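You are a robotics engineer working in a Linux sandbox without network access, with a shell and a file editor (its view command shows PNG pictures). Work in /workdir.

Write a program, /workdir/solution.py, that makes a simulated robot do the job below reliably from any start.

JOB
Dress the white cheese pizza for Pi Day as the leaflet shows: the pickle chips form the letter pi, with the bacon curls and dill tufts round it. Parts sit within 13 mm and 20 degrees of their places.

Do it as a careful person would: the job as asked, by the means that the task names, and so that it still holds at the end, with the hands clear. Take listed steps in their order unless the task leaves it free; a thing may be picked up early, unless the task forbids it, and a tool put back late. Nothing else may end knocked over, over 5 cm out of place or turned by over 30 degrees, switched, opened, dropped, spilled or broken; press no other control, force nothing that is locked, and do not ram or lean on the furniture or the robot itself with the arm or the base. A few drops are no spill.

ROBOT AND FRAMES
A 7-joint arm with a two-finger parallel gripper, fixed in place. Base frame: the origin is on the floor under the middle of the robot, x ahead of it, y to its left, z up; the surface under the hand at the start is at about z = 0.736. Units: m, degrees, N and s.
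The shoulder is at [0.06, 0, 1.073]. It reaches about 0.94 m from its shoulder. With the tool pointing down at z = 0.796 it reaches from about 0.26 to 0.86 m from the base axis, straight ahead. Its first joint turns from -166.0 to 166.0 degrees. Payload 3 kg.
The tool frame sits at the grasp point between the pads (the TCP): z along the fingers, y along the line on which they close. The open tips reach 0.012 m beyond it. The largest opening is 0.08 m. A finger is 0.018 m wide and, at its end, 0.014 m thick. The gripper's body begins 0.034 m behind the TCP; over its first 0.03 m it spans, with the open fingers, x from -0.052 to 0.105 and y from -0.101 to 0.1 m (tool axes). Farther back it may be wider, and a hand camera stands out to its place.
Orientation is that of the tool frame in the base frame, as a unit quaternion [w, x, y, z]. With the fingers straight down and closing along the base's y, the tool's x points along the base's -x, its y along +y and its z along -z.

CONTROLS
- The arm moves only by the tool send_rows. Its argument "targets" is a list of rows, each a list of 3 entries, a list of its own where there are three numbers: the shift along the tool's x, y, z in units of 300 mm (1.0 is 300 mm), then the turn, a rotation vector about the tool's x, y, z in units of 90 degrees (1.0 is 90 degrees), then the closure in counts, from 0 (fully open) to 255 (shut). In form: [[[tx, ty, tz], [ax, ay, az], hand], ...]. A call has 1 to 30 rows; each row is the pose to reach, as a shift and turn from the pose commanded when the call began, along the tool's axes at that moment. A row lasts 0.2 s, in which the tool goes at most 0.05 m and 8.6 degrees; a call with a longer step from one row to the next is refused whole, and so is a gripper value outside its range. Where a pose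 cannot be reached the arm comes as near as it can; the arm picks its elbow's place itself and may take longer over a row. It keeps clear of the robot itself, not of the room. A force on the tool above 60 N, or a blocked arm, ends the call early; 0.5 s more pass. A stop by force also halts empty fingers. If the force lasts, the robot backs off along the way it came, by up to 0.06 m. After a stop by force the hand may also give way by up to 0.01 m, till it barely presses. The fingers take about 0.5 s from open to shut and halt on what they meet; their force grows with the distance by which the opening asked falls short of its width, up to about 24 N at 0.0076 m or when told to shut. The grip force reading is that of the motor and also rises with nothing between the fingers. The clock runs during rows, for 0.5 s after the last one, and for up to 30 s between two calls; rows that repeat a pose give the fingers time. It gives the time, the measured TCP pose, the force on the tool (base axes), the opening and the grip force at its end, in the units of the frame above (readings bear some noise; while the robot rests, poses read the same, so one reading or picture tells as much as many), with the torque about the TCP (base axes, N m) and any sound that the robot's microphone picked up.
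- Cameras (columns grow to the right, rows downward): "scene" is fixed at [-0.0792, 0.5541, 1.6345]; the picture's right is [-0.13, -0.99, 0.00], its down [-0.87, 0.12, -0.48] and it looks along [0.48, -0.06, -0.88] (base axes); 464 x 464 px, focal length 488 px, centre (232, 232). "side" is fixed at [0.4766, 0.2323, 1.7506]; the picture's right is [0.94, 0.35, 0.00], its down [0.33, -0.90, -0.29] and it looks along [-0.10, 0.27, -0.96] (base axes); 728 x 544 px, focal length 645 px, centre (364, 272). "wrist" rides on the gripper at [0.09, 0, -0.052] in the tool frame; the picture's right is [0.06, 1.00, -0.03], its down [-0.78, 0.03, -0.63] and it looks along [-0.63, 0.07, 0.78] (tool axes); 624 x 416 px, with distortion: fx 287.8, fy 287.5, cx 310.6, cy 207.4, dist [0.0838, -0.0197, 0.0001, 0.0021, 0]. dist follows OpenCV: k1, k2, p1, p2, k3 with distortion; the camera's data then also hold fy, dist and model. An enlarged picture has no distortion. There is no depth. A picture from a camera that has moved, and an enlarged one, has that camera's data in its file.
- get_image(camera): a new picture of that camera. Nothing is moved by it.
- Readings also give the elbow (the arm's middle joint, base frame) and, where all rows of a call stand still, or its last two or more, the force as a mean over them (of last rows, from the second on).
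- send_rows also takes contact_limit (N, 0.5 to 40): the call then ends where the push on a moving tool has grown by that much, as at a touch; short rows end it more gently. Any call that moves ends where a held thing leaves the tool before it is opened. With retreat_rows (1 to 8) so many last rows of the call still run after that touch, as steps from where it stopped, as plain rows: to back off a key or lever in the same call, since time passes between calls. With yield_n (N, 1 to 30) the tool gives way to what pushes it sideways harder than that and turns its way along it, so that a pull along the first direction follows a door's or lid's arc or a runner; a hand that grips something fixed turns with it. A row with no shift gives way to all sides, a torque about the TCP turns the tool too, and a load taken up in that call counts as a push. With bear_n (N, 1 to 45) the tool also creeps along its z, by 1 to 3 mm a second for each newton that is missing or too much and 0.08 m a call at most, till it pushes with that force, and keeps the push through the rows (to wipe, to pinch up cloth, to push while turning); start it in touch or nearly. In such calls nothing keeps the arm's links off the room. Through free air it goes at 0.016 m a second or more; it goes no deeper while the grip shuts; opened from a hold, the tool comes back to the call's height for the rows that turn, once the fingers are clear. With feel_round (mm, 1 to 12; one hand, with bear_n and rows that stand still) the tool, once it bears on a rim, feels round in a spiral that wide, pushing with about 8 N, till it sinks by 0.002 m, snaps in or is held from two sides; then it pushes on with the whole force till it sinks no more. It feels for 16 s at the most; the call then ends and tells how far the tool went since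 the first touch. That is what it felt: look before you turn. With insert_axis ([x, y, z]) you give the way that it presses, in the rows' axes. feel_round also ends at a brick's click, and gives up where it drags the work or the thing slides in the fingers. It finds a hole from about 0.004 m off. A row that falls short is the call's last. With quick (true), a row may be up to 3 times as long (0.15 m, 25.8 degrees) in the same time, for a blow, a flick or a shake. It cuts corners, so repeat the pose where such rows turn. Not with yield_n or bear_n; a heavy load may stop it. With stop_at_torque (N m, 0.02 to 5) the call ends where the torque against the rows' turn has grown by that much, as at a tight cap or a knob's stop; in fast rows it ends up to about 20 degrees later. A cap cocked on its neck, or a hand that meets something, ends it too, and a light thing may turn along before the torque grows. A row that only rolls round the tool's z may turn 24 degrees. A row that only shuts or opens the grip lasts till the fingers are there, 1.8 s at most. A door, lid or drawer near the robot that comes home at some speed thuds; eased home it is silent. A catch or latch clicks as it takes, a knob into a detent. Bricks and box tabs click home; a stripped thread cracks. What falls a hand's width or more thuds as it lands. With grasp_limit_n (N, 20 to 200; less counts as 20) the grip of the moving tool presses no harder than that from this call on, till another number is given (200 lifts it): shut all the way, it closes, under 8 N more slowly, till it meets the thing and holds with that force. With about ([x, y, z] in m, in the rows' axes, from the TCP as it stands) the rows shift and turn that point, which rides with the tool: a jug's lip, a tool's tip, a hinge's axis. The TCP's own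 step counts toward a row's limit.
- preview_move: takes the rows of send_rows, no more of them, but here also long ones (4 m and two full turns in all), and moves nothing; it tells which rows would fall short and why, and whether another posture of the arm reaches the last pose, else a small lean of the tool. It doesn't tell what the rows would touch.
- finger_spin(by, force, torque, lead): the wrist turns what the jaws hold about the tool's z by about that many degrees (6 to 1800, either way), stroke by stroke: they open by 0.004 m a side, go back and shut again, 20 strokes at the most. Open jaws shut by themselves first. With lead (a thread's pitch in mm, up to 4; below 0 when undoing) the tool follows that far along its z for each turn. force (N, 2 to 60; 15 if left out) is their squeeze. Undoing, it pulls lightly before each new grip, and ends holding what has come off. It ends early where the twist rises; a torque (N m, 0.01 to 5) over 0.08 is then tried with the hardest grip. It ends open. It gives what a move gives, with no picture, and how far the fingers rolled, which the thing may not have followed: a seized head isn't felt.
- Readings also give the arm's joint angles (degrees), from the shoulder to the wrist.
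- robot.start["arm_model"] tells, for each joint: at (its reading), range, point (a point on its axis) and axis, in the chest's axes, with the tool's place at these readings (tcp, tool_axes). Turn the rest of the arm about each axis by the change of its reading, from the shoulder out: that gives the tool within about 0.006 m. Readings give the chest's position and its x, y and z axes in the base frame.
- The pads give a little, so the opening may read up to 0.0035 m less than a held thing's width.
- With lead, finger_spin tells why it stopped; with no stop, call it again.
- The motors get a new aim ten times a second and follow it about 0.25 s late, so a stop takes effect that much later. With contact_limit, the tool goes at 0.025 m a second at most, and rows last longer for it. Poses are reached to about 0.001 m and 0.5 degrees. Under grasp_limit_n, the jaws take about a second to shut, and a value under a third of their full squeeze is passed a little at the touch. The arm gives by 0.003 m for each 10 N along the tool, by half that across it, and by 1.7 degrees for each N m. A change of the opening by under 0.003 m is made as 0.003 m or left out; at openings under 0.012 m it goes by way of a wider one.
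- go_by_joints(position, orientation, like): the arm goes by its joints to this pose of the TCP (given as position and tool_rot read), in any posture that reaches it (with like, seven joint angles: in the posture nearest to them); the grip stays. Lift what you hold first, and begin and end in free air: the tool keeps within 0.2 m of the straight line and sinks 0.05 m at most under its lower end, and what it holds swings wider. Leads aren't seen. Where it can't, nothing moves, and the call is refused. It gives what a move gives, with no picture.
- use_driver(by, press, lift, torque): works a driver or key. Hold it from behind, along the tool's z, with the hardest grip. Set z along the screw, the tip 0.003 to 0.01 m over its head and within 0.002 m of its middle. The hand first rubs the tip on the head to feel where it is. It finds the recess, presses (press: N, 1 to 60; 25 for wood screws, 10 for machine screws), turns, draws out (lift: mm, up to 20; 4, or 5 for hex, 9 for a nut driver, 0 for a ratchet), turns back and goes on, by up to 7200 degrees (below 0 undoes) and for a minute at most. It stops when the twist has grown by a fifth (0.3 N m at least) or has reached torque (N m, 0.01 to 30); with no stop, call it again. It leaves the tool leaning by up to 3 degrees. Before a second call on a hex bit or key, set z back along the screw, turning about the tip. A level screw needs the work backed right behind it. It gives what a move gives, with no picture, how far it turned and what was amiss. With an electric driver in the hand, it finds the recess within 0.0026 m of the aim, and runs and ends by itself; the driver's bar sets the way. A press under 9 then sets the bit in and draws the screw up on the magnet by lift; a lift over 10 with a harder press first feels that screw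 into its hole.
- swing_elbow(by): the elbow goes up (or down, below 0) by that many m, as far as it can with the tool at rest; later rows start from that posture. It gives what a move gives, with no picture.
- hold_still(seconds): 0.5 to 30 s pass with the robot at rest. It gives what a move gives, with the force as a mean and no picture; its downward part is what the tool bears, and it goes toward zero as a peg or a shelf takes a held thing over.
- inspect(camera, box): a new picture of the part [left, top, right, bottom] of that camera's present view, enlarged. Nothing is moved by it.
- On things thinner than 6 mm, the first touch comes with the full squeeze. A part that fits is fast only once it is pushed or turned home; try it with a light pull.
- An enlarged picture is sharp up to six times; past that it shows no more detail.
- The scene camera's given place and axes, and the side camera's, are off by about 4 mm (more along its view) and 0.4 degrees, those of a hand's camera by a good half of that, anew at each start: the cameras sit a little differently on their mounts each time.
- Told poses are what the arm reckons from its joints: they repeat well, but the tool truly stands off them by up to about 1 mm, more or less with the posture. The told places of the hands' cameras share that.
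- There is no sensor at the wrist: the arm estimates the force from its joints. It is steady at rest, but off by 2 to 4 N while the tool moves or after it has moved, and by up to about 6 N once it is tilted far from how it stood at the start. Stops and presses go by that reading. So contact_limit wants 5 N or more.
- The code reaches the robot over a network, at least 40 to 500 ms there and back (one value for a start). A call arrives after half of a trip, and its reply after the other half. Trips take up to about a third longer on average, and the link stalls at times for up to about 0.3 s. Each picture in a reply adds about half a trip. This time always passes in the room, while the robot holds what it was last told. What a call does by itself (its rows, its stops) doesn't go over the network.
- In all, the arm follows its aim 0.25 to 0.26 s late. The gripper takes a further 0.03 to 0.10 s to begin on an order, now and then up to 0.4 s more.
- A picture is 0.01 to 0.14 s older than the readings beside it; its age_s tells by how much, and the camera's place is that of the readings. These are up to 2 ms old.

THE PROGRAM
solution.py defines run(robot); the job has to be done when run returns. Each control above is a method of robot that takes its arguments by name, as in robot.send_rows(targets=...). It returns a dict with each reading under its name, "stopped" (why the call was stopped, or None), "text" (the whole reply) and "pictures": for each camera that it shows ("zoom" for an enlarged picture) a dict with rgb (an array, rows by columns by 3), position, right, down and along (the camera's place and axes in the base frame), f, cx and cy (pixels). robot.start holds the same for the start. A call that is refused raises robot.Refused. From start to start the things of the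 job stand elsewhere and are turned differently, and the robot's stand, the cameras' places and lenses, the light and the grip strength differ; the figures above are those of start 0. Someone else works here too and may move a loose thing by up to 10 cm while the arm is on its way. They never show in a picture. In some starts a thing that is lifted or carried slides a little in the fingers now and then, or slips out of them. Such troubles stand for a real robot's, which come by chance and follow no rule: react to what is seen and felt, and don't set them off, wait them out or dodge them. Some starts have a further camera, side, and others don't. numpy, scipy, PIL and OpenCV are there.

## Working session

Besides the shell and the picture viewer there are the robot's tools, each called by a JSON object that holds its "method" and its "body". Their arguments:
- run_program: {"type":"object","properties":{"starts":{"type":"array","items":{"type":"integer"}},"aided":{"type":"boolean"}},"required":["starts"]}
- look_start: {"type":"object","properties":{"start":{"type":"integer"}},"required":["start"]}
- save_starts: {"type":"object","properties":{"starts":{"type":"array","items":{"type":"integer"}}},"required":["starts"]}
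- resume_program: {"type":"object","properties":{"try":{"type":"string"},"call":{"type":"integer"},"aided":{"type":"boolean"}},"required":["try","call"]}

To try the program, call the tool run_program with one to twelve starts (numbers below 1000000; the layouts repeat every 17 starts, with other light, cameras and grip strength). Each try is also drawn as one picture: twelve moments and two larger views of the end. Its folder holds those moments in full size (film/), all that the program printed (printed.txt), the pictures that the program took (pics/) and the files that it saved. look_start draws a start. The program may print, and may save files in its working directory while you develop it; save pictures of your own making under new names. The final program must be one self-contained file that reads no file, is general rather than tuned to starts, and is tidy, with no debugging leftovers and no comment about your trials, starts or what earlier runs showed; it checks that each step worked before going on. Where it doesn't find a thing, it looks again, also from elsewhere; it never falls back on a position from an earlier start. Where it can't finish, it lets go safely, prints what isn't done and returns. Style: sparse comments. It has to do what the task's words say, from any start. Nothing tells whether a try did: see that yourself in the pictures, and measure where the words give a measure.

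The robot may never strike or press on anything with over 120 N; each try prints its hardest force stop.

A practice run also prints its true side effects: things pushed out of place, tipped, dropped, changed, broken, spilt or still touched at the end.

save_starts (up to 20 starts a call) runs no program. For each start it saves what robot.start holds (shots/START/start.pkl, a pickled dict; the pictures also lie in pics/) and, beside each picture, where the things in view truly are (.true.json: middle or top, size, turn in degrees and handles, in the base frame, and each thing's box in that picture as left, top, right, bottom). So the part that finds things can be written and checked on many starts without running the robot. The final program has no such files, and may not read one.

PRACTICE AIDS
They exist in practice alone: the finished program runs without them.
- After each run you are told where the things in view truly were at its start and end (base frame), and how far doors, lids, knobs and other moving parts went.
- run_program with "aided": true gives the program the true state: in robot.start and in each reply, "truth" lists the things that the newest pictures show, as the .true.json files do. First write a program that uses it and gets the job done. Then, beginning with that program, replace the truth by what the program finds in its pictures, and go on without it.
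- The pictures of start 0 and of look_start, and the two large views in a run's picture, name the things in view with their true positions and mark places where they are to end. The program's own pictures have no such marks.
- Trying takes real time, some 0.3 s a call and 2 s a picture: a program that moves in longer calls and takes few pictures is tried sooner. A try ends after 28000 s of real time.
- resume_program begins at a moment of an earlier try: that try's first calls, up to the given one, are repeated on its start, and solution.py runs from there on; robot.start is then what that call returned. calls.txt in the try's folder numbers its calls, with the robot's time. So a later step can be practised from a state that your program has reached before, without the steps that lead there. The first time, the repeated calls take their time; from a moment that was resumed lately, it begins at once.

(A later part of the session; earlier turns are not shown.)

```bash
cd /workdir && ls && cat util.py && cat solution.py && cat runs/013_start33/calls.txt | tail -30 && tail -20 runs/013_start33/printed.txt
```

```text
base_x.py
base_y.py
dd.txt
pics
prof.npy
runs
shots
solution.py
start0
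t_coarse.py
t_dill.py
t_outline.py
t_outline2.py
util.py
v
import pickle,json,glob,cv2,numpy as np
def start(s): return pickle.load(open(f'/workdir/shots/{s}/start.pkl','rb'))
def truth(s):
    c={}
    for f in sorted(glob.glob(f'/workdir/shots/{s}/pics/*.true.json')):
        for t in json.load(open(f))['things']: c[(t['name'],tuple(t['centre']))]=t
    return list(c.values())
def load(p):
    j=json.load(open(p[:-4]+'.json'))
    for k in ('position','right','down','along'): j[k]=np.array(j[k])
    j['rgb']=cv2.imread(p)[:,:,::-1].copy()
    return j
def proj(c,P):
    d=np.asarray(P,float)-c['position']
    z=d@c['along']; x=d@c['right']/z; y=d@c['down']/z
    if 'dist' in c:
        k1,k2,p1,p2,k3=c['dist']; r=x*x+y*y; g=1+k1*r+k2*r*r+k3*r**3
        x,y=x*g+2*p1*x*y+p2*(r+2*x*x),y*g+p1*(r+2*y*y)+2*p2*x*y
    return np.stack([x*c['f']+c['cx'],y*c.get('fy',c['f'])+c['cy']],-1)
def rect(c,o,u,v,w,h):
    X,Y=np.meshgrid(np.arange(w)-w/2+.5,np.arange(h)-h/2+.5)
    P=np.asarray(o)+X[...,None]*np.asarray(u)+Y[...,None]*np.asarray(v)
    m=(proj(c,P)-0.5).astype(np.float32)
    return cv2.remap(c['rgb'],m[...,0],m[...,1],cv2.INTER_LINEAR)
def sheet(ims,n,path,labels=None):
    H=max(i.shape[0] for i in ims);W=max(i.shape[1] for i in ims)
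    ims=[np.ascontiguousarray(np.pad(np.clip(i if i.ndim==3 else np.dstack([i]*3),0,255).astype(np.uint8),((0,H-i.shape[0]),(0,W-i.shape[1]),(0,0)))) for i in ims]
    if labels is not None:
        for i,l in zip(ims,labels): cv2.putText(i,str(l),(4,18),0,0.6,(0,255,255),2)
    while len(ims)%n: ims.append(ims[0]*0)
    cv2.imwrite(path,np.vstack([np.hstack(ims[i:i+n]) for i in range(0,len(ims),n)])[:,:,::-1])
def ray(c,uv):
    uv=np.asarray(uv,float)
    x=(uv[...,0]-c['cx'])/c['f'];y=(uv[...,1]-c['cy'])/c.get('fy',c['f'])
    if 'dist' in c:
        q=cv2.undistortPoints(np.stack([x,y],-1).reshape(-1,1,2),np.eye(3),np.array(c['dist'])).reshape(uv.shape);x,y=q[...,0],q[...,1]
    d=c['along']+x[...,None]*c['right']+y[...,None]*c['down']
    return d/np.linalg.norm(d,axis=-1,keepdims=True)
def onz(c,uv,z):
    d=ray(c,uv);return c['position']+d*((z-c['position'][2])/d[...,2])[...,None]
def tri(obs):
    A=np.zeros((3,3));b=np.zeros(3)
    for c,uv in obs:
        d=ray(c,uv);M=np.eye(3)-np.outer(d,d);A+=M;b+=M@c['position']
    return np.linalg.solve(A,b)
import numpy as np, cv2, pickle, time
from scipy.spatial.transform import Rotation as Rot
UP=np.array([0,0,1.]); SH=np.array([.06,0,1.073])
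def unit(v): return v/np.linalg.norm(v)
def head(a): return np.array([np.cos(np.radians(a)),np.sin(np.radians(a)),0])
def azim(p): return np.degrees(np.arctan2(p[1]-SH[1],p[0]-SH[0]))
def orient(yaw,tilt=0):
    return Rot.from_euler('ZY',[yaw,180-tilt],degrees=True).as_matrix()
def proj(c,P):
    d=np.asarray(P,float)-c['position']
    z=d@c['along']; x=d@c['right']/z; y=d@c['down']/z
    return np.stack([x*c['f']+c['cx'],y*c.get('fy',c['f'])+c['cy']],-1)
def rect(c,o,u,v,w,h):
    X,Y=np.meshgrid(np.arange(w)-w/2+.5,np.arange(h)-h/2+.5)
    P=np.asarray(o)+X[...,None]*np.asarray(u)+Y[...,None]*np.asarray(v)
    m=(proj(c,P)-0.5).astype(np.float32)
    return cv2.remap(c['rgb'],m[...,0],m[...,1],cv2.INTER_LINEAR)
def find(c):
    res=.005;n=400
    im=rect(c,[0,0,.765],[res,0,0],[0,res,0],n,n).astype(np.float32)
    X,Y=np.meshgrid((np.arange(n)-n/2+.5)*res,(np.arange(n)-n/2+.5)*res)
    ok=cv2.erode((im.sum(2)>0).astype(np.uint8),np.ones((7,7)))
    L=np.log(cv2.GaussianBlur(im,(0,0),1.0)+8)
    s=L[...,0]-L[...,2]
    g=(cv2.Sobel(s,-1,1,0)+1j*cv2.Sobel(s,-1,0,1))/8*ok
    g=g/(abs(g)+.02)
    best=None
    for r in np.arange(.098,.135,.005):
        acc=np.zeros((n,n),np.float32)
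        for a in np.arange(48)*2*np.pi/48:
            e=np.exp(1j*a)
            d=(g*np.conj(e)).real
            v=np.clip(d-1.5*abs((g*np.conj(e)).imag),0,None)
            acc+=np.roll(v,(-int(round(r/res*e.imag)),-int(round(r/res*e.real))),(0,1))
        best=acc/48 if best is None else np.maximum(best,acc/48)
    i=np.unravel_index(best.argmax(),best.shape)
    return np.array([X[i],Y[i],.765])
def rotm(r):
    w,x,y,z=r['tool_rot']; return Rot.from_quat([x,y,z,w]).as_matrix()
class Arm:
    def __init__(s,robot):
        s.r=robot; s.last=robot.start; s.p=np.array(robot.start['position']); s.R=rotm(robot.start); s.hand=0; s.log=[]
        c=robot.start['pictures']['wrist']; s.cam=s.R.T@(c['position']-s.p); s.c0=c
        s.camR=s.R.T@np.stack([c['right'],c['down'],c['along']],1)
        s.yaw=0;s.tilt=0
    def go(s,p,yaw,tilt=0,hand=None,step=.04,hold=0,**kw):
        if hand is not None: s.hand=hand
        p=np.array(p,float)
        n=int(max(1,np.ceil(np.linalg.norm(p-s.p)/step),np.ceil(np.hypot(yaw-s.yaw,tilt-s.tilt)/8)))
        path=[(s.p+(p-s.p)*t,orient(s.yaw+(yaw-s.yaw)*t,s.tilt+(tilt-s.tilt)*t)) for t in list(np.arange(1,n+1)/n)+[1]*hold]
        for i in range(0,len(path),30):
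            rows=[[(s.R.T@(q-s.p)/.3).tolist(),(Rot.from_matrix(s.R.T@R).as_rotvec(degrees=True)/90).tolist(),s.hand] for q,R in path[i:i+30]]
            t0=time.time()
            s.last=s.r.send_rows(targets=rows,**kw)
            s.p,s.R=path[i:i+30][-1]
        s.yaw,s.tilt=yaw,tilt
        r=s.last
        if r['stopped']: OUT.append('   STOP '+r['stopped'][:50]); s.p=np.array(r['position']); s.R=rotm(r)
        return r
    def look(s,target,eye,yaw=None):
        d=target-eye
        if yaw is None: yaw=np.degrees(np.arctan2(d[1],d[0]))
        tilt=np.degrees(np.arctan2(d@head(yaw),-d[2]))-27
        s.go(eye-orient(yaw,tilt)@s.cam,yaw,tilt,hold=2)
    def now(s):
        R=rotm(s.last);A=R@s.camR
        return dict(s.c0,position=np.array(s.last['position'])+R@s.cam,right=A[:,0],down=A[:,1],along=A[:,2])
    def shot(s,name,target=None,half=None):
        if target is None: r=s.r.get_image(camera='wrist'); c=r['pictures']['wrist']
        else:
            c=s.now();u,v=proj(c,target);h=half*c['f']/((target-c['position'])@c['along'])
            r=s.r.inspect(camera='wrist',box=[int(max(0,u-h)),int(max(0,v-h)),int(min(624,u+h)),int(min(416,v+h))]);c=r['pictures']['zoom']
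        s.log.append((name,c,{k:v for k,v in s.last.items() if k!='pictures'},r.get('truth')))
        return r
    def save(s): pickle.dump(s.log,open('log.pkl','wb'))

def cnt(w): return int(round(255*(1-w/.08)))

OUT=[]

DD=[([0.251, 0.586], [[0.7155, 0.2902], [0.7465, 0.4212], [0.7325, 0.3532]]), ([0.249, 0.598], [[0.7445, 0.2488], [0.6305, 0.1868], [0.6875, 0.2158]]), ([0.275, 0.597], [[0.7218, 0.2772], [0.7718, 0.3172], [0.8218, 0.3632]]), ([0.294, 0.597], [[0.7495, 0.2342], [0.7915, 0.2872], [0.8305, 0.3462]]), ([0.368, 0.586], [[0.7862, 0.2015], [0.8192, 0.2555], [0.7512, 0.1535]]), ([0.27, 0.586], [[0.7095, 0.2852], [0.8275, 0.3432], [0.7675, 0.3112]]), ([0.291, 0.514], [[0.6958, 0.1572], [0.7498, 0.2022], [0.6438, 0.1172]]), ([0.184, 0.595], [[0.7328, 0.2975], [0.7678, 0.3465], [0.8008, 0.4015]]), ([0.184, 0.565], [[0.6955, 0.2728], [0.7385, 0.3268], [0.6515, 0.2248]]), ([0.283, 0.511], [[0.8558, 0.2972], [0.7978, 0.1852], [0.8278, 0.2382]]), ([0.339, 0.561], [[0.7872, 0.1735], [0.8342, 0.2115], [0.8832, 0.2575]]), ([0.211, 0.597], [[0.7688, 0.3232], [0.6568, 0.2622], [0.7118, 0.2902]]), ([0.239, 0.605], [[0.6195, 0.2408], [0.7305, 0.3008], [0.6735, 0.2678]]), ([0.293, 0.513], [[0.7902, 0.2528], [0.6972, 0.1748], [0.7442, 0.2118]]), ([0.257, 0.559], [[0.8232, 0.3788], [0.7642, 0.3418], [0.7072, 0.3098]]), ([0.266, 0.567], [[0.8372, 0.2898], [0.7782, 0.2488], [0.7202, 0.2158]]), ([0.238, 0.563], [[0.7722, 0.3532], [0.7162, 0.3082], [0.6602, 0.2682]])]
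def run(robot):
    a=Arm(robot); P=find(robot.start['pictures']['scene']); az=azim(P); e=head(az)
    a.look(P,P-.36*e+.5*UP); a.shot('over',P,5); a.shot('overz',P,.19)
    t=robot.get_image(camera='scene')['truth']; zb=t[0]['foot_top_z'][0]
    dill=min(DD,key=lambda d:np.linalg.norm(np.subtract(d[0],t[0]['centre'][:2])))[1]
    info=dict(truth=t,dill=dill,P=P,start={k:v for k,v in robot.start.items() if k!='pictures'},wrist={k:v for k,v in a.c0.items() if k!='rgb'})
    G={}
    for n in 'pb':
        G[n]=np.mean([x['centre'] for x in t if x['name'][0]==n],0); a.shot('far'+n,G[n],.17)
    L=P+.25*e+.085*UP
    a.look(L,P-.15*e+.32*UP); a.shot('leaf',L,5)
    for k in (.08,.2): a.shot('plan',P+.215*e+.04*UP+k*head(az-90),.085)
    a.look(P,P+.52*UP-.03*e,az+90); a.shot('top',P,.195)
    for d in (45,-45):
        a.look(P,P+.3*UP-.27*head(az+d)); a.shot('mid',P,.14)
    B=G['p'];b=azim(B)
    a.look(B,B+.3*UP-.27*head(b)); a.shot('midp',B,.13)
    for d in (-90,0,90,170):
        a.go(B+.1*UP-.02*head(b),b+d,hold=2); a.shot('cal',B,.13)
    C=[np.array(x['centre']) for x in t]
    def touch(S,y,lo):
        a.go(S+.1*UP,y,0,hand=240); a.go(S+lo*UP,y,0,hold=2)
        a.go(S-lo*UP,y,0,step=.0008,contact_limit=5); z=a.last['position'][2]-.012
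        a.go(S+.1*UP,y,0);a.go(S+.1*UP,y,0,hand=0); return z
    S=(C[0]+C[1]+C[4]+C[5])/4; S[2]=zb+.012
    info['zb']=touch(S,b,.005)
    for i in (0,1,4,5):
        a.go(C[i]+.055*UP,b+40*(i-2),hand=120,hold=2); a.shot('hoverp',C[i],.05)
    a.go(a.p+.06*UP,b,hand=0)
    Q=P.copy();Q[2]=zb+.022
    for d in (-90,0,90,170):
        a.go(Q+.1*UP-.02*e,az+d,hold=2); a.shot('near',Q,.1)
    info['zc']=touch(Q+.012*UP,az,.011)
    for X in C[13:16]+[np.array(d+[zb+.007]) for d in dill]:
        if np.hypot(*(X-SH)[:2])>.765: continue
        y=azim(X)+90
        a.go(X+.16*UP-orient(y,-14)@a.cam,y,-14,hold=2); a.shot('down',X,.022); a.log[-1]+=(X,)
        a.go(X+.06*UP,y-50,0,hold=2); a.shot('hoverb',X,.05); a.log[-1]+=(X,)
        a.go(X+.11*UP,y-50,0)
    a.log.append(('info',info)); a.save()
3 4.6 s inspect
4 4.9 s get_image
5 5.2 s inspect
6 5.4 s inspect
7 8.2 s send_rows
8 8.4 s inspect
9 8.7 s inspect
10 8.9 s inspect
11 11.1 s send_rows
12 11.3 s inspect
13 14.8 s send_rows
14 15.0 s inspect
15 17.1 s send_rows
16 17.3 s inspect
17 19.4 s send_rows
18 19.6 s inspect
19 20.6 s send_rows
20 20.7 s inspect
21 24.4 s send_rows
22 24.5 s inspect
23 28.1 s send_rows
24 28.2 s inspect
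25 31.4 s send_rows
26 31.5 s inspect
27 36.7 s send_rows
28 38.0 s send_rows
29 40.1 s send_rows
30 41.4 s send_rows
31 42.6 s send_rows
32 45.7 s send_rows
Traceback (most recent call last):
  File "solution.py", line 109, in run
    a.go(C[i]+.055*UP,b+40*(i-2),hand=120,hold=2); a.shot('hoverp',C[i],.05)
                                                   ~~~~~~^^^^^^^^^^^^^^^^^^^
  File "solution.py", line 72, in shot
    r=s.r.inspect(camera='wrist',box=[int(max(0,u-h)),int(max(0,v-h)),int(min(624,u+h)),int(min(416,v+h))]);c=r['pictures']['zoom']
Refused: -112 is not a number from 0 to 416
```

```bash
cd /workdir && cat t_coarse.py t_outline.py t_outline2.py t_dill.py; cat dd.txt
```

```text
from util import *
from scipy.signal import fftconvolve
import time
def find(c):
    res=.005;n=400
    im=rect(c,[0,0,.765],[res,0,0],[0,res,0],n,n).astype(np.float32)
    X,Y=np.meshgrid((np.arange(n)-n/2+.5)*res,(np.arange(n)-n/2+.5)*res)
    ok=cv2.erode((im.sum(2)>0).astype(np.uint8),np.ones((7,7)))
    L=np.log(cv2.GaussianBlur(im,(0,0),1.0)+8)
    s=L[...,0]-L[...,2]
    g=(cv2.Sobel(s,-1,1,0)+1j*cv2.Sobel(s,-1,0,1))/8*ok
    g=g/(abs(g)+.02)
    best=None
    for r in np.arange(.098,.135,.005):
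        acc=np.zeros((n,n),np.float32)
        for a in np.arange(48)*2*np.pi/48:
            e=np.exp(1j*a)
            d=(g*np.conj(e)).real
            v=np.clip(d-1.5*abs((g*np.conj(e)).imag),0,None)
            acc+=np.roll(v,(-int(round(r/res*e.imag)),-int(round(r/res*e.real))),(0,1))
        best=acc/48 if best is None else np.maximum(best,acc/48)
    i=np.unravel_index(best.argmax(),best.shape)
    sec=best[np.hypot(X-X[i],Y-Y[i])>.08].max()
    return np.array([X[i],Y[i],.765]),best[i],sec
ims=[]
for s in range(57):
    c=start(s)['pictures']['scene']
    p,a,b=find(c)
    print(s,p.round(3),a.round(2),b.round(2),'dist',np.hypot(p[0]-.06,p[1]).round(3),'az',np.degrees(np.arctan2(p[1],p[0]-.06)).round())
from util import *
from scipy.optimize import least_squares
from scipy import ndimage as ni
def getlog(r): return pickle.load(open(f'runs/{r}/log.pkl','rb'))
L=getlog('006_start0'); D={l[0]:l[1] for l in L}
c=D['leaf']
g=c['rgb'].min(2); m=(g>90).astype(np.uint8)
cs=max(cv2.findContours(m,cv2.RETR_EXTERNAL,cv2.CHAIN_APPROX_NONE)[0],key=cv2.contourArea)
q=cv2.approxPolyDP(cv2.convexHull(cs),8,True)[:,0]+.5
print(q)
o=q[np.argsort(q[:,1])];bot=o[:2][np.argsort(-o[:2,0])];top=o[2:][np.argsort(-o[2:,0])]
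def frame(x):
    u=np.array([np.cos(x[2]),np.sin(x[2]),0]);b=np.array([-u[1],u[0],0]);v=b*np.sin(x[3])+np.array([0,0,np.cos(x[3])])
    return np.array([x[0],x[1],.738]),u,v
def f(x):
    o,u,v=frame(x)
    return (proj(c,np.array([o,o+u*x[4],o+v*x[5],o+u*x[4]+v*x[5]]))-np.vstack([bot,top])).ravel()
r=least_squares(f,[.42,.85,-.7,.5,.39,.26]);print(r.x,np.degrees(r.x[2:4]),r.fun.round(2))
o,u,v=frame(r.x)
im=rect(D['plan'],o+u*r.x[4]*.82+v*.058,u*.00016,-v*.00016,800,800)
cv2.imwrite('v/plan0.png',im[:,:,::-1])
S=load('runs/002_start0/pics/004_zoom.png')
im2=rect(S,onz(S,(360,262),.765),u*.00042,np.cross(u,[0,0,1])*.00042,800,800)
sheet([im,im2],2,'v/a.png')
from util import *
from scipy.optimize import least_squares, minimize
from scipy import ndimage as ni
from scipy.signal import fftconvolve
def getlog(r): return pickle.load(open(f'runs/{r}/log.pkl','rb'))
im=cv2.imread('v/plan0.png')[:,:,::-1].astype(np.float32)
A=np.arange(360)*np.pi/180
cx,cy=395,390
for it in range(3):
    rr=np.arange(270,330,.5)
    pol=ni.map_coordinates(im[...,0],[cy-np.outer(np.sin(A),rr),cx+np.outer(np.cos(A),rr)],order=1)
    prof=rr[ni.gaussian_filter1d(pol,2,axis=1,order=1).argmax(1)]-1
    cx+=2*np.mean(prof*np.cos(A));cy-=2*np.mean(prof*np.sin(A))
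print(cx,cy,prof.mean(),prof.std()); prof=ni.gaussian_filter1d(prof/prof.mean(),.7,mode='wrap')
print((abs(np.fft.rfft(prof))[:45]/180*143).round(2))
np.save('prof.npy',prof)
def edges(c,P,res=.0007,n=560):
    im=rect(c,P,[res,0,0],[0,res,0],n,n).astype(np.float32)
    ok=cv2.erode((im.sum(2)>0).astype(np.uint8),np.ones((9,9)))
    L=np.log(cv2.GaussianBlur(im,(0,0),1.0)+6)
    L=np.dstack([L.mean(2),2*(L[...,0]-L[...,1]),(L[...,1]-L[...,2])])
    g=(cv2.Sobel(L,-1,1,0)+1j*cv2.Sobel(L,-1,0,1))/8
    t=(g*g).sum(2)*ok
    t=t/np.sqrt(abs(t)+1e-9)
    return t/(cv2.GaussianBlur(abs(t),(0,0),4)+.01),im
def match(t,res=.0007):
    out=[]
    for yaw in range(0,360,2):
        best=(-9,)
        for R in np.arange(.128,.16,.001):
            z=prof*np.exp(1j*(A+np.radians(yaw)))*R/res
            nn=(np.roll(z,-1)-np.roll(z,1));nn=-(nn/abs(nn))**2
            h=t.shape[0]//2;w=25
            acc=np.zeros((2*w,2*w),np.complex64)
            for p,q in zip(z[::2],np.conj(nn[::2])):
                y=h+int(round(p.imag));x=h+int(round(p.real))
                acc+=t[y-w:y+w,x-w:x+w]*np.complex64(q)
            acc=acc.real/180;i=np.unravel_index(acc.argmax(),acc.shape)
            best=max(best,(acc[i],yaw,R,i))
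        out.append(best)
    sc=np.array([o[0] for o in out]);pk=[i for i in np.argsort(-sc) if sc[i]>=ni.maximum_filter1d(sc,7,mode='wrap')[i]][:3]
    return [(round(float(out[i][0]),2),out[i][1],round(float(out[i][2]),3)) for i in pk]
import base_x
if __name__=='__main__':
  ims=[]
  for s in range(4):
    L=getlog(f'007_start{s}'); D={l[0]:l[1] for l in L}
    P=base_x.find(D['topz'])
    for k in ('topz','sidez','overz'):
        t,im=edges(D[k],P); print(s,k,match(t.astype(np.complex64)),flush=True)
        if s<2: ims+=[abs(t)*100]
  sheet(ims,3,'v/a.png')
from util import *
from scipy import ndimage as ni
ims=[];Ls=[];DD=[]
for l in range(17):
    best=None
    for s in range(l,57,17):
        d=start(s);t=truth(s)
        b=np.mean([x['centre'] for x in t if x['name'][0]=='b'],0)
        im=rect(d['pictures']['side'],b,[.001,0,0],[0,-.001,0],300,300)
        f=cv2.GaussianBlur(im.astype(np.float32),(0,0),4)+5
        bg=cv2.medianBlur(im,51).astype(np.float32)+5
        q=np.log(f/bg); sc=np.minimum(-q[...,0]*.15,q[...,1]-q[...,0])*(abs(np.log(bg[...,0]/bg[...,2]))<.4)*(bg.min(2)>50)
        pk=np.argwhere((sc==ni.maximum_filter(sc,35))&(sc>.05)); pk=pk[np.argsort(-sc[tuple(pk.T)])][:3]
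        if len(pk)==3 and (best is None or sc[tuple(pk[2])]>best[0]): best=(sc[tuple(pk[2])],im,pk,s)
    _,im,pk,s=best
    P=b[:2]+(pk[:,::-1]-149.5)*[.001,-.001]
    for p in pk: cv2.circle(im,(int(p[1]),int(p[0])),18,(255,0,255))
    dist=lambda n:np.sort([np.hypot(x['centre'][0]-.06,x['centre'][1]) for x in t if x['name'][0]==n])[-3:].round(3)
    print(l,'dill',np.sort(np.hypot(P[:,0]-.06,P[:,1])).round(3),'bacon',dist('b'),'chips',dist('p'),'z',t[0]['foot_top_z'][0])
    ims.append(im);Ls.append(l);DD.append((t[0]["centre"][:2],P.round(4).tolist()))
sheet(ims,6,'v/a.png',Ls)
for th in range(0,60,5):
    a=np.radians(th);print(th,round(.088*np.cos(a)+.207*np.sin(a)+np.sqrt(.7194**2-(.312-.207*np.cos(a)+.088*np.sin(a))**2),3),end='; ')
open("dd.txt","w").write(repr(DD))
[([0.251, 0.586], [[0.7155, 0.2902], [0.7465, 0.4212], [0.7325, 0.3532]]), ([0.249, 0.598], [[0.7445, 0.2488], [0.6305, 0.1868], [0.6875, 0.2158]]), ([0.275, 0.597], [[0.7218, 0.2772], [0.7718, 0.3172], [0.8218, 0.3632]]), ([0.294, 0.597], [[0.7495, 0.2342], [0.7915, 0.2872], [0.8305, 0.3462]]), ([0.368, 0.586], [[0.7862, 0.2015], [0.8192, 0.2555], [0.7512, 0.1535]]), ([0.27, 0.586], [[0.7095, 0.2852], [0.8275, 0.3432], [0.7675, 0.3112]]), ([0.291, 0.514], [[0.6958, 0.1572], [0.7498, 0.2022], [0.6438, 0.1172]]), ([0.184, 0.595], [[0.7328, 0.2975], [0.7678, 0.3465], [0.8008, 0.4015]]), ([0.184, 0.565], [[0.6955, 0.2728], [0.7385, 0.3268], [0.6515, 0.2248]]), ([0.283, 0.511], [[0.8558, 0.2972], [0.7978, 0.1852], [0.8278, 0.2382]]), ([0.339, 0.561], [[0.7872, 0.1735], [0.8342, 0.2115], [0.8832, 0.2575]]), ([0.211, 0.597], [[0.7688, 0.3232], [0.6568, 0.2622], [0.7118, 0.2902]]), ([0.239, 0.605], [[0.6195, 0.2408], [0.7305, 0.3008], [0.6735, 0.2678]]), ([0.293, 0.513], [[0.7902, 0.2528], [0.6972, 0.1748],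 [0.7442, 0.2118]]), ([0.257, 0.559], [[0.8232, 0.3788], [0.7642, 0.3418], [0.7072, 0.3098]]), ([0.266, 0.567], [[0.8372, 0.2898], [0.7782, 0.2488], [0.7202, 0.2158]]), ([0.238, 0.563], [[0.7722, 0.3532], [0.7162, 0.3082], [0.6602, 0.2682]])]
```

```bash
cd /workdir && ls runs/013_start33 runs/013_start33/film runs/013_start33/pics | head -80; ls runs | tail -5
```

```text
runs/013_start33:
calls.txt
film
film.png
pics
printed.txt
solution.py

runs/013_start33/film:
00_0s.png
01_5s.png
02_5s.png
03_11s.png
04_17s.png
05_24s.png
06_24s.png
07_31s.png
08_37s.png
09_43s.png
10_43s.png
11_46s.png

runs/013_start33/pics:
000_scene.json
000_scene.png
000_side.json
000_side.png
000_wrist.json
000_wrist.png
002_zoom.json
002_zoom.png
003_zoom.json
003_zoom.png
004_scene.json
004_scene.png
005_zoom.json
005_zoom.png
006_zoom.json
006_zoom.png
008_zoom.json
008_zoom.png
009_zoom.json
009_zoom.png
010_zoom.json
010_zoom.png
013_zoom.json
013_zoom.png
015_zoom.json
015_zoom.png
018_zoom.json
018_zoom.png
020_zoom.json
020_zoom.png
022_zoom.json
022_zoom.png
025_zoom.json
025_zoom.png
027_zoom.json
027_zoom.png
030_zoom.json
030_zoom.png
013_start29
013_start30
013_start31
013_start32
013_start33
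```

View /workdir/v/plan0.png

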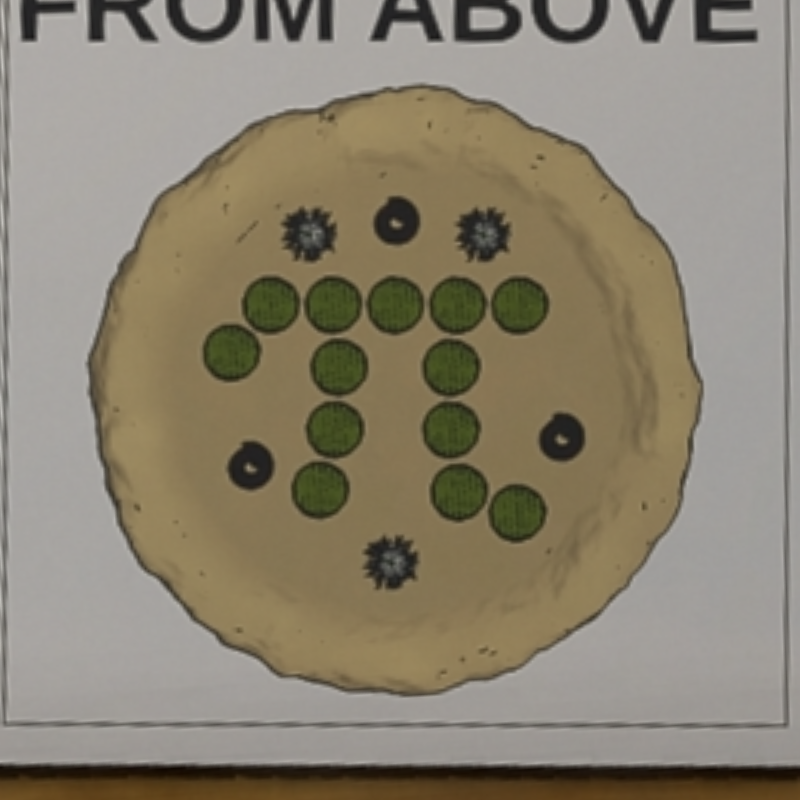

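View /workdir/runs/013_start33/film.png

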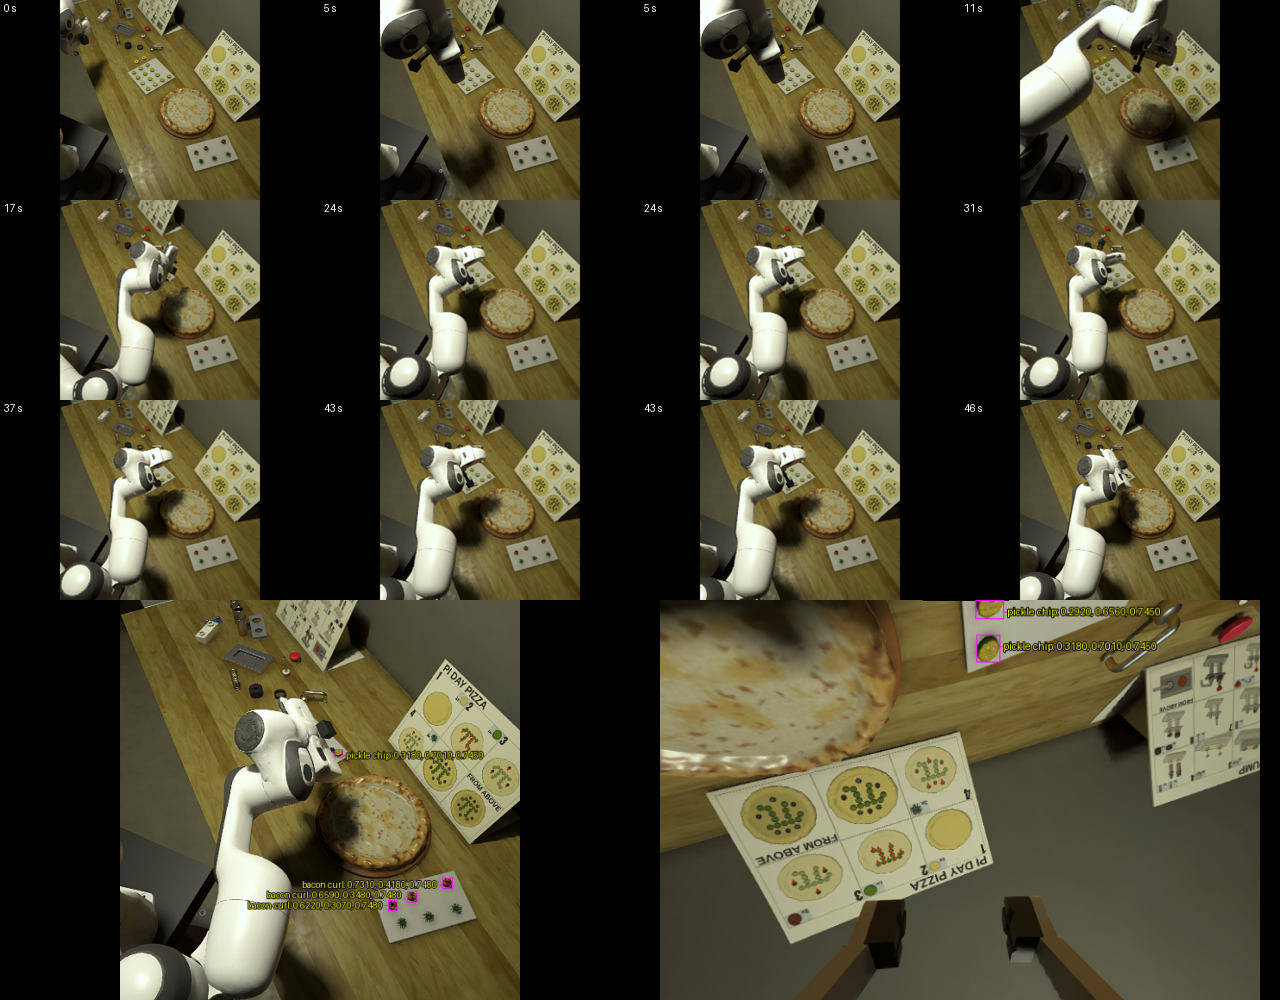

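```bash
cd /workdir && cp solution.py collect.py && python - <<'E'
s=open('solution.py').read()
s=s.replace("            s.p,s.R=path[i:i+30][-1]\n","            s.p,s.R=path[i:i+30][-1]\n            open('t.txt','a').write(f'\\n== {p.round(4)} {yaw:.1f} {tilt:.1f} rows {len(rows)}\\n'+s.last['text'])\n")
open('solution.py','w').write(s)
E
```

```text
(no output)
```

{"method": "run_program", "body": {"starts": [33], "aided": true}}

```text
start 33: the program crashed; ended at 46 s after 33 calls; force stops 0; side effects: none; picture: runs/014_start33/film.png
truly, at the start (base frame, m): pickle chip middle [0.238, 0.563, 0.745], turned -24.0 degrees; pickle chip middle [0.189, 0.588, 0.745], turned -72.0 degrees; pickle chip middle [0.144, 0.614, 0.745], turned 168.0 degrees; pickle chip middle [0.101, 0.641, 0.745], turned -126.0 degrees; pickle chip middle [0.264, 0.61, 0.745], turned 113.0 degrees; pickle chip middle [0.219, 0.634, 0.745], turned -32.0 degrees; pickle chip middle [0.172, 0.66, 0.745], turned -10.0 degrees; pickle chip middle [0.126, 0.69, 0.745], turned 173.0 degrees; pickle chip middle [0.292, 0.656, 0.745], turned -128.0 degrees; pickle chip middle [0.246, 0.682, 0.745], turned 157.0 degrees; pickle chip middle [0.198, 0.706, 0.745], turned -29.0 degrees; pickle chip middle [0.152, 0.734, 0.745], turned -93.0 degrees; pickle chip middle [0.318, 0.701, 0.745], turned -156.0 degrees; bacon curl middle [0.622, 0.307, 0.748], turned 3.0 degrees; bacon curl middle [0.659, 0.348, 0.748], turned -53.0 degrees; bacon curl middle [0.731, 0.418, 0.748], turned 8.0 degrees
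truly, at the end (base frame, m): pickle chip middle [0.238, 0.563, 0.745], turned -24.0 degrees; pickle chip middle [0.189, 0.588, 0.745], turned -72.0 degrees; pickle chip middle [0.144, 0.614, 0.745], turned 168.0 degrees; pickle chip middle [0.101, 0.641, 0.745], turned -126.0 degrees; pickle chip middle [0.264, 0.61, 0.745], turned 113.0 degrees; pickle chip middle [0.219, 0.634, 0.745], turned -32.0 degrees; pickle chip middle [0.172, 0.66, 0.745], turned -10.0 degrees; pickle chip middle [0.126, 0.69, 0.745], turned 173.0 degrees; pickle chip middle [0.292, 0.656, 0.745], turned -128.0 degrees; pickle chip middle [0.246, 0.682, 0.745], turned 157.0 degrees; pickle chip middle [0.198, 0.706, 0.745], turned -29.0 degrees; pickle chip middle [0.152, 0.734, 0.745], turned -93.0 degrees; pickle chip middle [0.318, 0.701, 0.745], turned -156.0 degrees; bacon curl middle [0.622, 0.307, 0.748], turned 3.0 degrees; bacon curl middle [0.659, 0.348, 0.748], turned -53.0 degrees; bacon curl middle [0.731, 0.418, 0.748], turned 8.0 degrees
Traceback (most recent call last):
  File "solution.py", line 110, in run
    a.go(C[i]+.055*UP,b+40*(i-2),hand=120,hold=2); a.shot('hoverp',C[i],.05)
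                                                   ~~~~~~^^^^^^^^^^^^^^^^^^^
  File "solution.py", line 73, in shot
    r=s.r.inspect(camera='wrist',box=[int(max(0,u-h)),int(max(0,v-h)),int(min(624,u+h)),int(min(416,v+h))]);c=r['pictures']['zoom']
Refused: -117 is not a number from 0 to 416
```

```bash
cd /workdir && grep -E "^==|joint angles|joints allow|short|position:|tool_rot" runs/014_start33/t.txt | grep -v chest | cut -c1-200 | tail -60; tail -22 runs/014_start33/t.txt | cut -c1-600
```

```text
joints allow a turn about the tool's z of: [0.0, -330.0]
== [0.1617 0.486  1.0231] 77.5 15.0 rows 12
position: [0.272, 0.5649, 0.9763]
tool_rot: [0.228, -0.278, 0.88, 0.311]
joint angles: [163.7, -90.7, -88.1, 134.0, -124.9, 62.1, 91.1]
out of reach, approached as far as the arm can: row 7 (row 7: joint 1 at its end (1 is at the shoulder); short by 0.016 m and 7.0 degrees)
joints allow a turn about the tool's z of: [30.0, -300.0]
== [0.2002 0.6327 0.845 ] -12.5 0.0 rows 14
position: [0.2728, 0.5652, 0.9765]
tool_rot: [0.227, -0.274, 0.881, 0.311]
joint angles: [163.7, -89.9, -88.2, 133.8, -124.4, 61.7, 91.9]
out of reach, approached as far as the arm can: row 1 (row 1: joint 1 at its end (1 is at the shoulder); short by 0.019 m and 7.0 degrees)
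joints allow a turn about the tool's z of: [30.0, -300.0]
== [0.2002 0.6327 0.845 ] 77.5 0.0 rows 14
position: [0.2728, 0.5651, 0.9764]
tool_rot: [-0.38, 0.817, -0.431, -0.06]
joint angles: [163.7, -82.9, -89.7, 133.0, -121.9, 56.4, 5.2]
joints allow a turn about the tool's z of: [120.0, -210.0]
== [0.2002 0.6327 0.845 ] 167.5 0.0 rows 14
position: [0.273, 0.5648, 0.9762]
tool_rot: [-0.31, 0.882, 0.274, 0.226]
joint angles: [163.7, -82.5, -89.7, 133.0, -121.6, 56.1, -84.9]
joints allow a turn about the tool's z of: [210.0, -120.0]
== [0.2002 0.6327 0.845 ] 247.5 0.0 rows 12
position: [0.2729, 0.5649, 0.9763]
tool_rot: [-0.09, 0.499, 0.777, 0.374]
joint angles: [163.8, -82.8, -89.6, 133.1, -122.1, 56.6, -164.8]
joints allow a turn about the tool's z of: [290.0, -40.0]
== [0.2275 0.5987 0.853 ] 77.5 0.0 rows 22
position: [0.313, 0.5535, 0.9898]
tool_rot: [-0.38, 0.817, -0.429, -0.06]
joint angles: [159.7, -82.3, -88.9, 131.6, -118.1, 53.4, -0.5]
joints allow a turn about the tool's z of: [120.0, -220.0]
== [0.2275 0.5987 0.758 ] 77.5 0.0 rows 5
position: [0.3221, 0.578, 0.964]
tool_rot: [-0.38, 0.818, -0.428, -0.06]
joint angles: [163.7, -97.9, -88.2, 128.0, -126.2, 62.3, -7.2]
out of reach, approached as far as the arm can: row 2 (row 2: joint 1, 2 at its end (1 is at the shoulder); short by 0.027 m and 0.0 degrees)
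joints allow a turn about the tool's z of: [120.0, -200.0]
== [0.2275 0.5987 0.748 ] 77.5 0.0 rows 13
position: [0.3246, 0.5785, 0.9612]
tool_rot: [-0.38, 0.817, -0.429, -0.059]
joint angles: [163.7, -97.6, -88.7, 127.6, -126.3, 61.7, -7.1]
out of reach, approached as far as the arm can: row 7 (row 7: joint 1, 2 at its end (1 is at the shoulder); short by 0.003 m and 0.0 degrees)
joints allow a turn about the tool's z of: [120.0, -200.0]
== [0.2275 0.5987 0.853 ] 77.5 0.0 rows 3
position: [0.2995, 0.5074, 1.0344]
tool_rot: [-0.38, 0.818, -0.428, -0.059]
joint angles: [151.3, -81.5, -81.6, 139.9, -111.8, 56.3, -2.2]
joints allow a turn about the tool's z of: [120.0, -220.0]
== [0.2275 0.5987 0.853 ] 77.5 0.0 rows 1
position: [0.2997, 0.5076, 1.0343]
tool_rot: [-0.38, 0.818, -0.428, -0.06]
joint angles: [151.4, -81.6, -81.6, 139.8, -111.8, 56.4, -2.3]
joints allow a turn about the tool's z of: [120.0, -220.0]
== [0.238 0.563 0.8  ] -2.5 0.0 rows 12
position: [0.3458, 0.5278, 0.9939]
tool_rot: [0.255, -0.349, 0.854, 0.291]
joint angles: [154.0, -82.2, -88.8, 132.7, -115.7, 50.8, 74.9]
joints allow a turn about the tool's z of: [50.0, -300.0]
torque: [0.19, -0.16, -0.02]
width: 0.08
grip_force: 0.1
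joint angles: [151.4, -81.6, -81.6, 139.8, -111.8, 56.4, -2.3]
elbow: [0.3719, -0.0771, 1.131]
joints allow a turn about the tool's z of: [120.0, -220.0]
chest position: [0.0001, 0.0, 1.0731]
chest axes: [[1.0, 0.0, 0.0], [0.0, 1.0, 0.0], [0.0, 0.0, 1.0]]
== [0.238 0.563 0.8  ] -2.5 0.0 rows 12
clock: 46.2
position: [0.3458, 0.5278, 0.9939]
tool_rot: [0.255, -0.349, 0.854, 0.291]
contact_force: [-3.0, 0.5, 1.1]
mean force: [-2.94, 0.11, 0.96]
torque: [-0.17, -0.25, -0.13]
width: 0.042
grip_force: 0.1
joint angles: [154.0, -82.2, -88.8, 132.7, -115.7, 50.8, 74.9]
elbow: [0.3769, -0.063, 1.117]
joints allow a turn about the tool's z of: [50.0, -300.0]
chest position: [0.0001, 0.0, 1.0731]
chest axes: [[1.0, 0.0, 0.0], [0.0, 1.0, 0.0], [0.0, 0.0, 1.0]]
```

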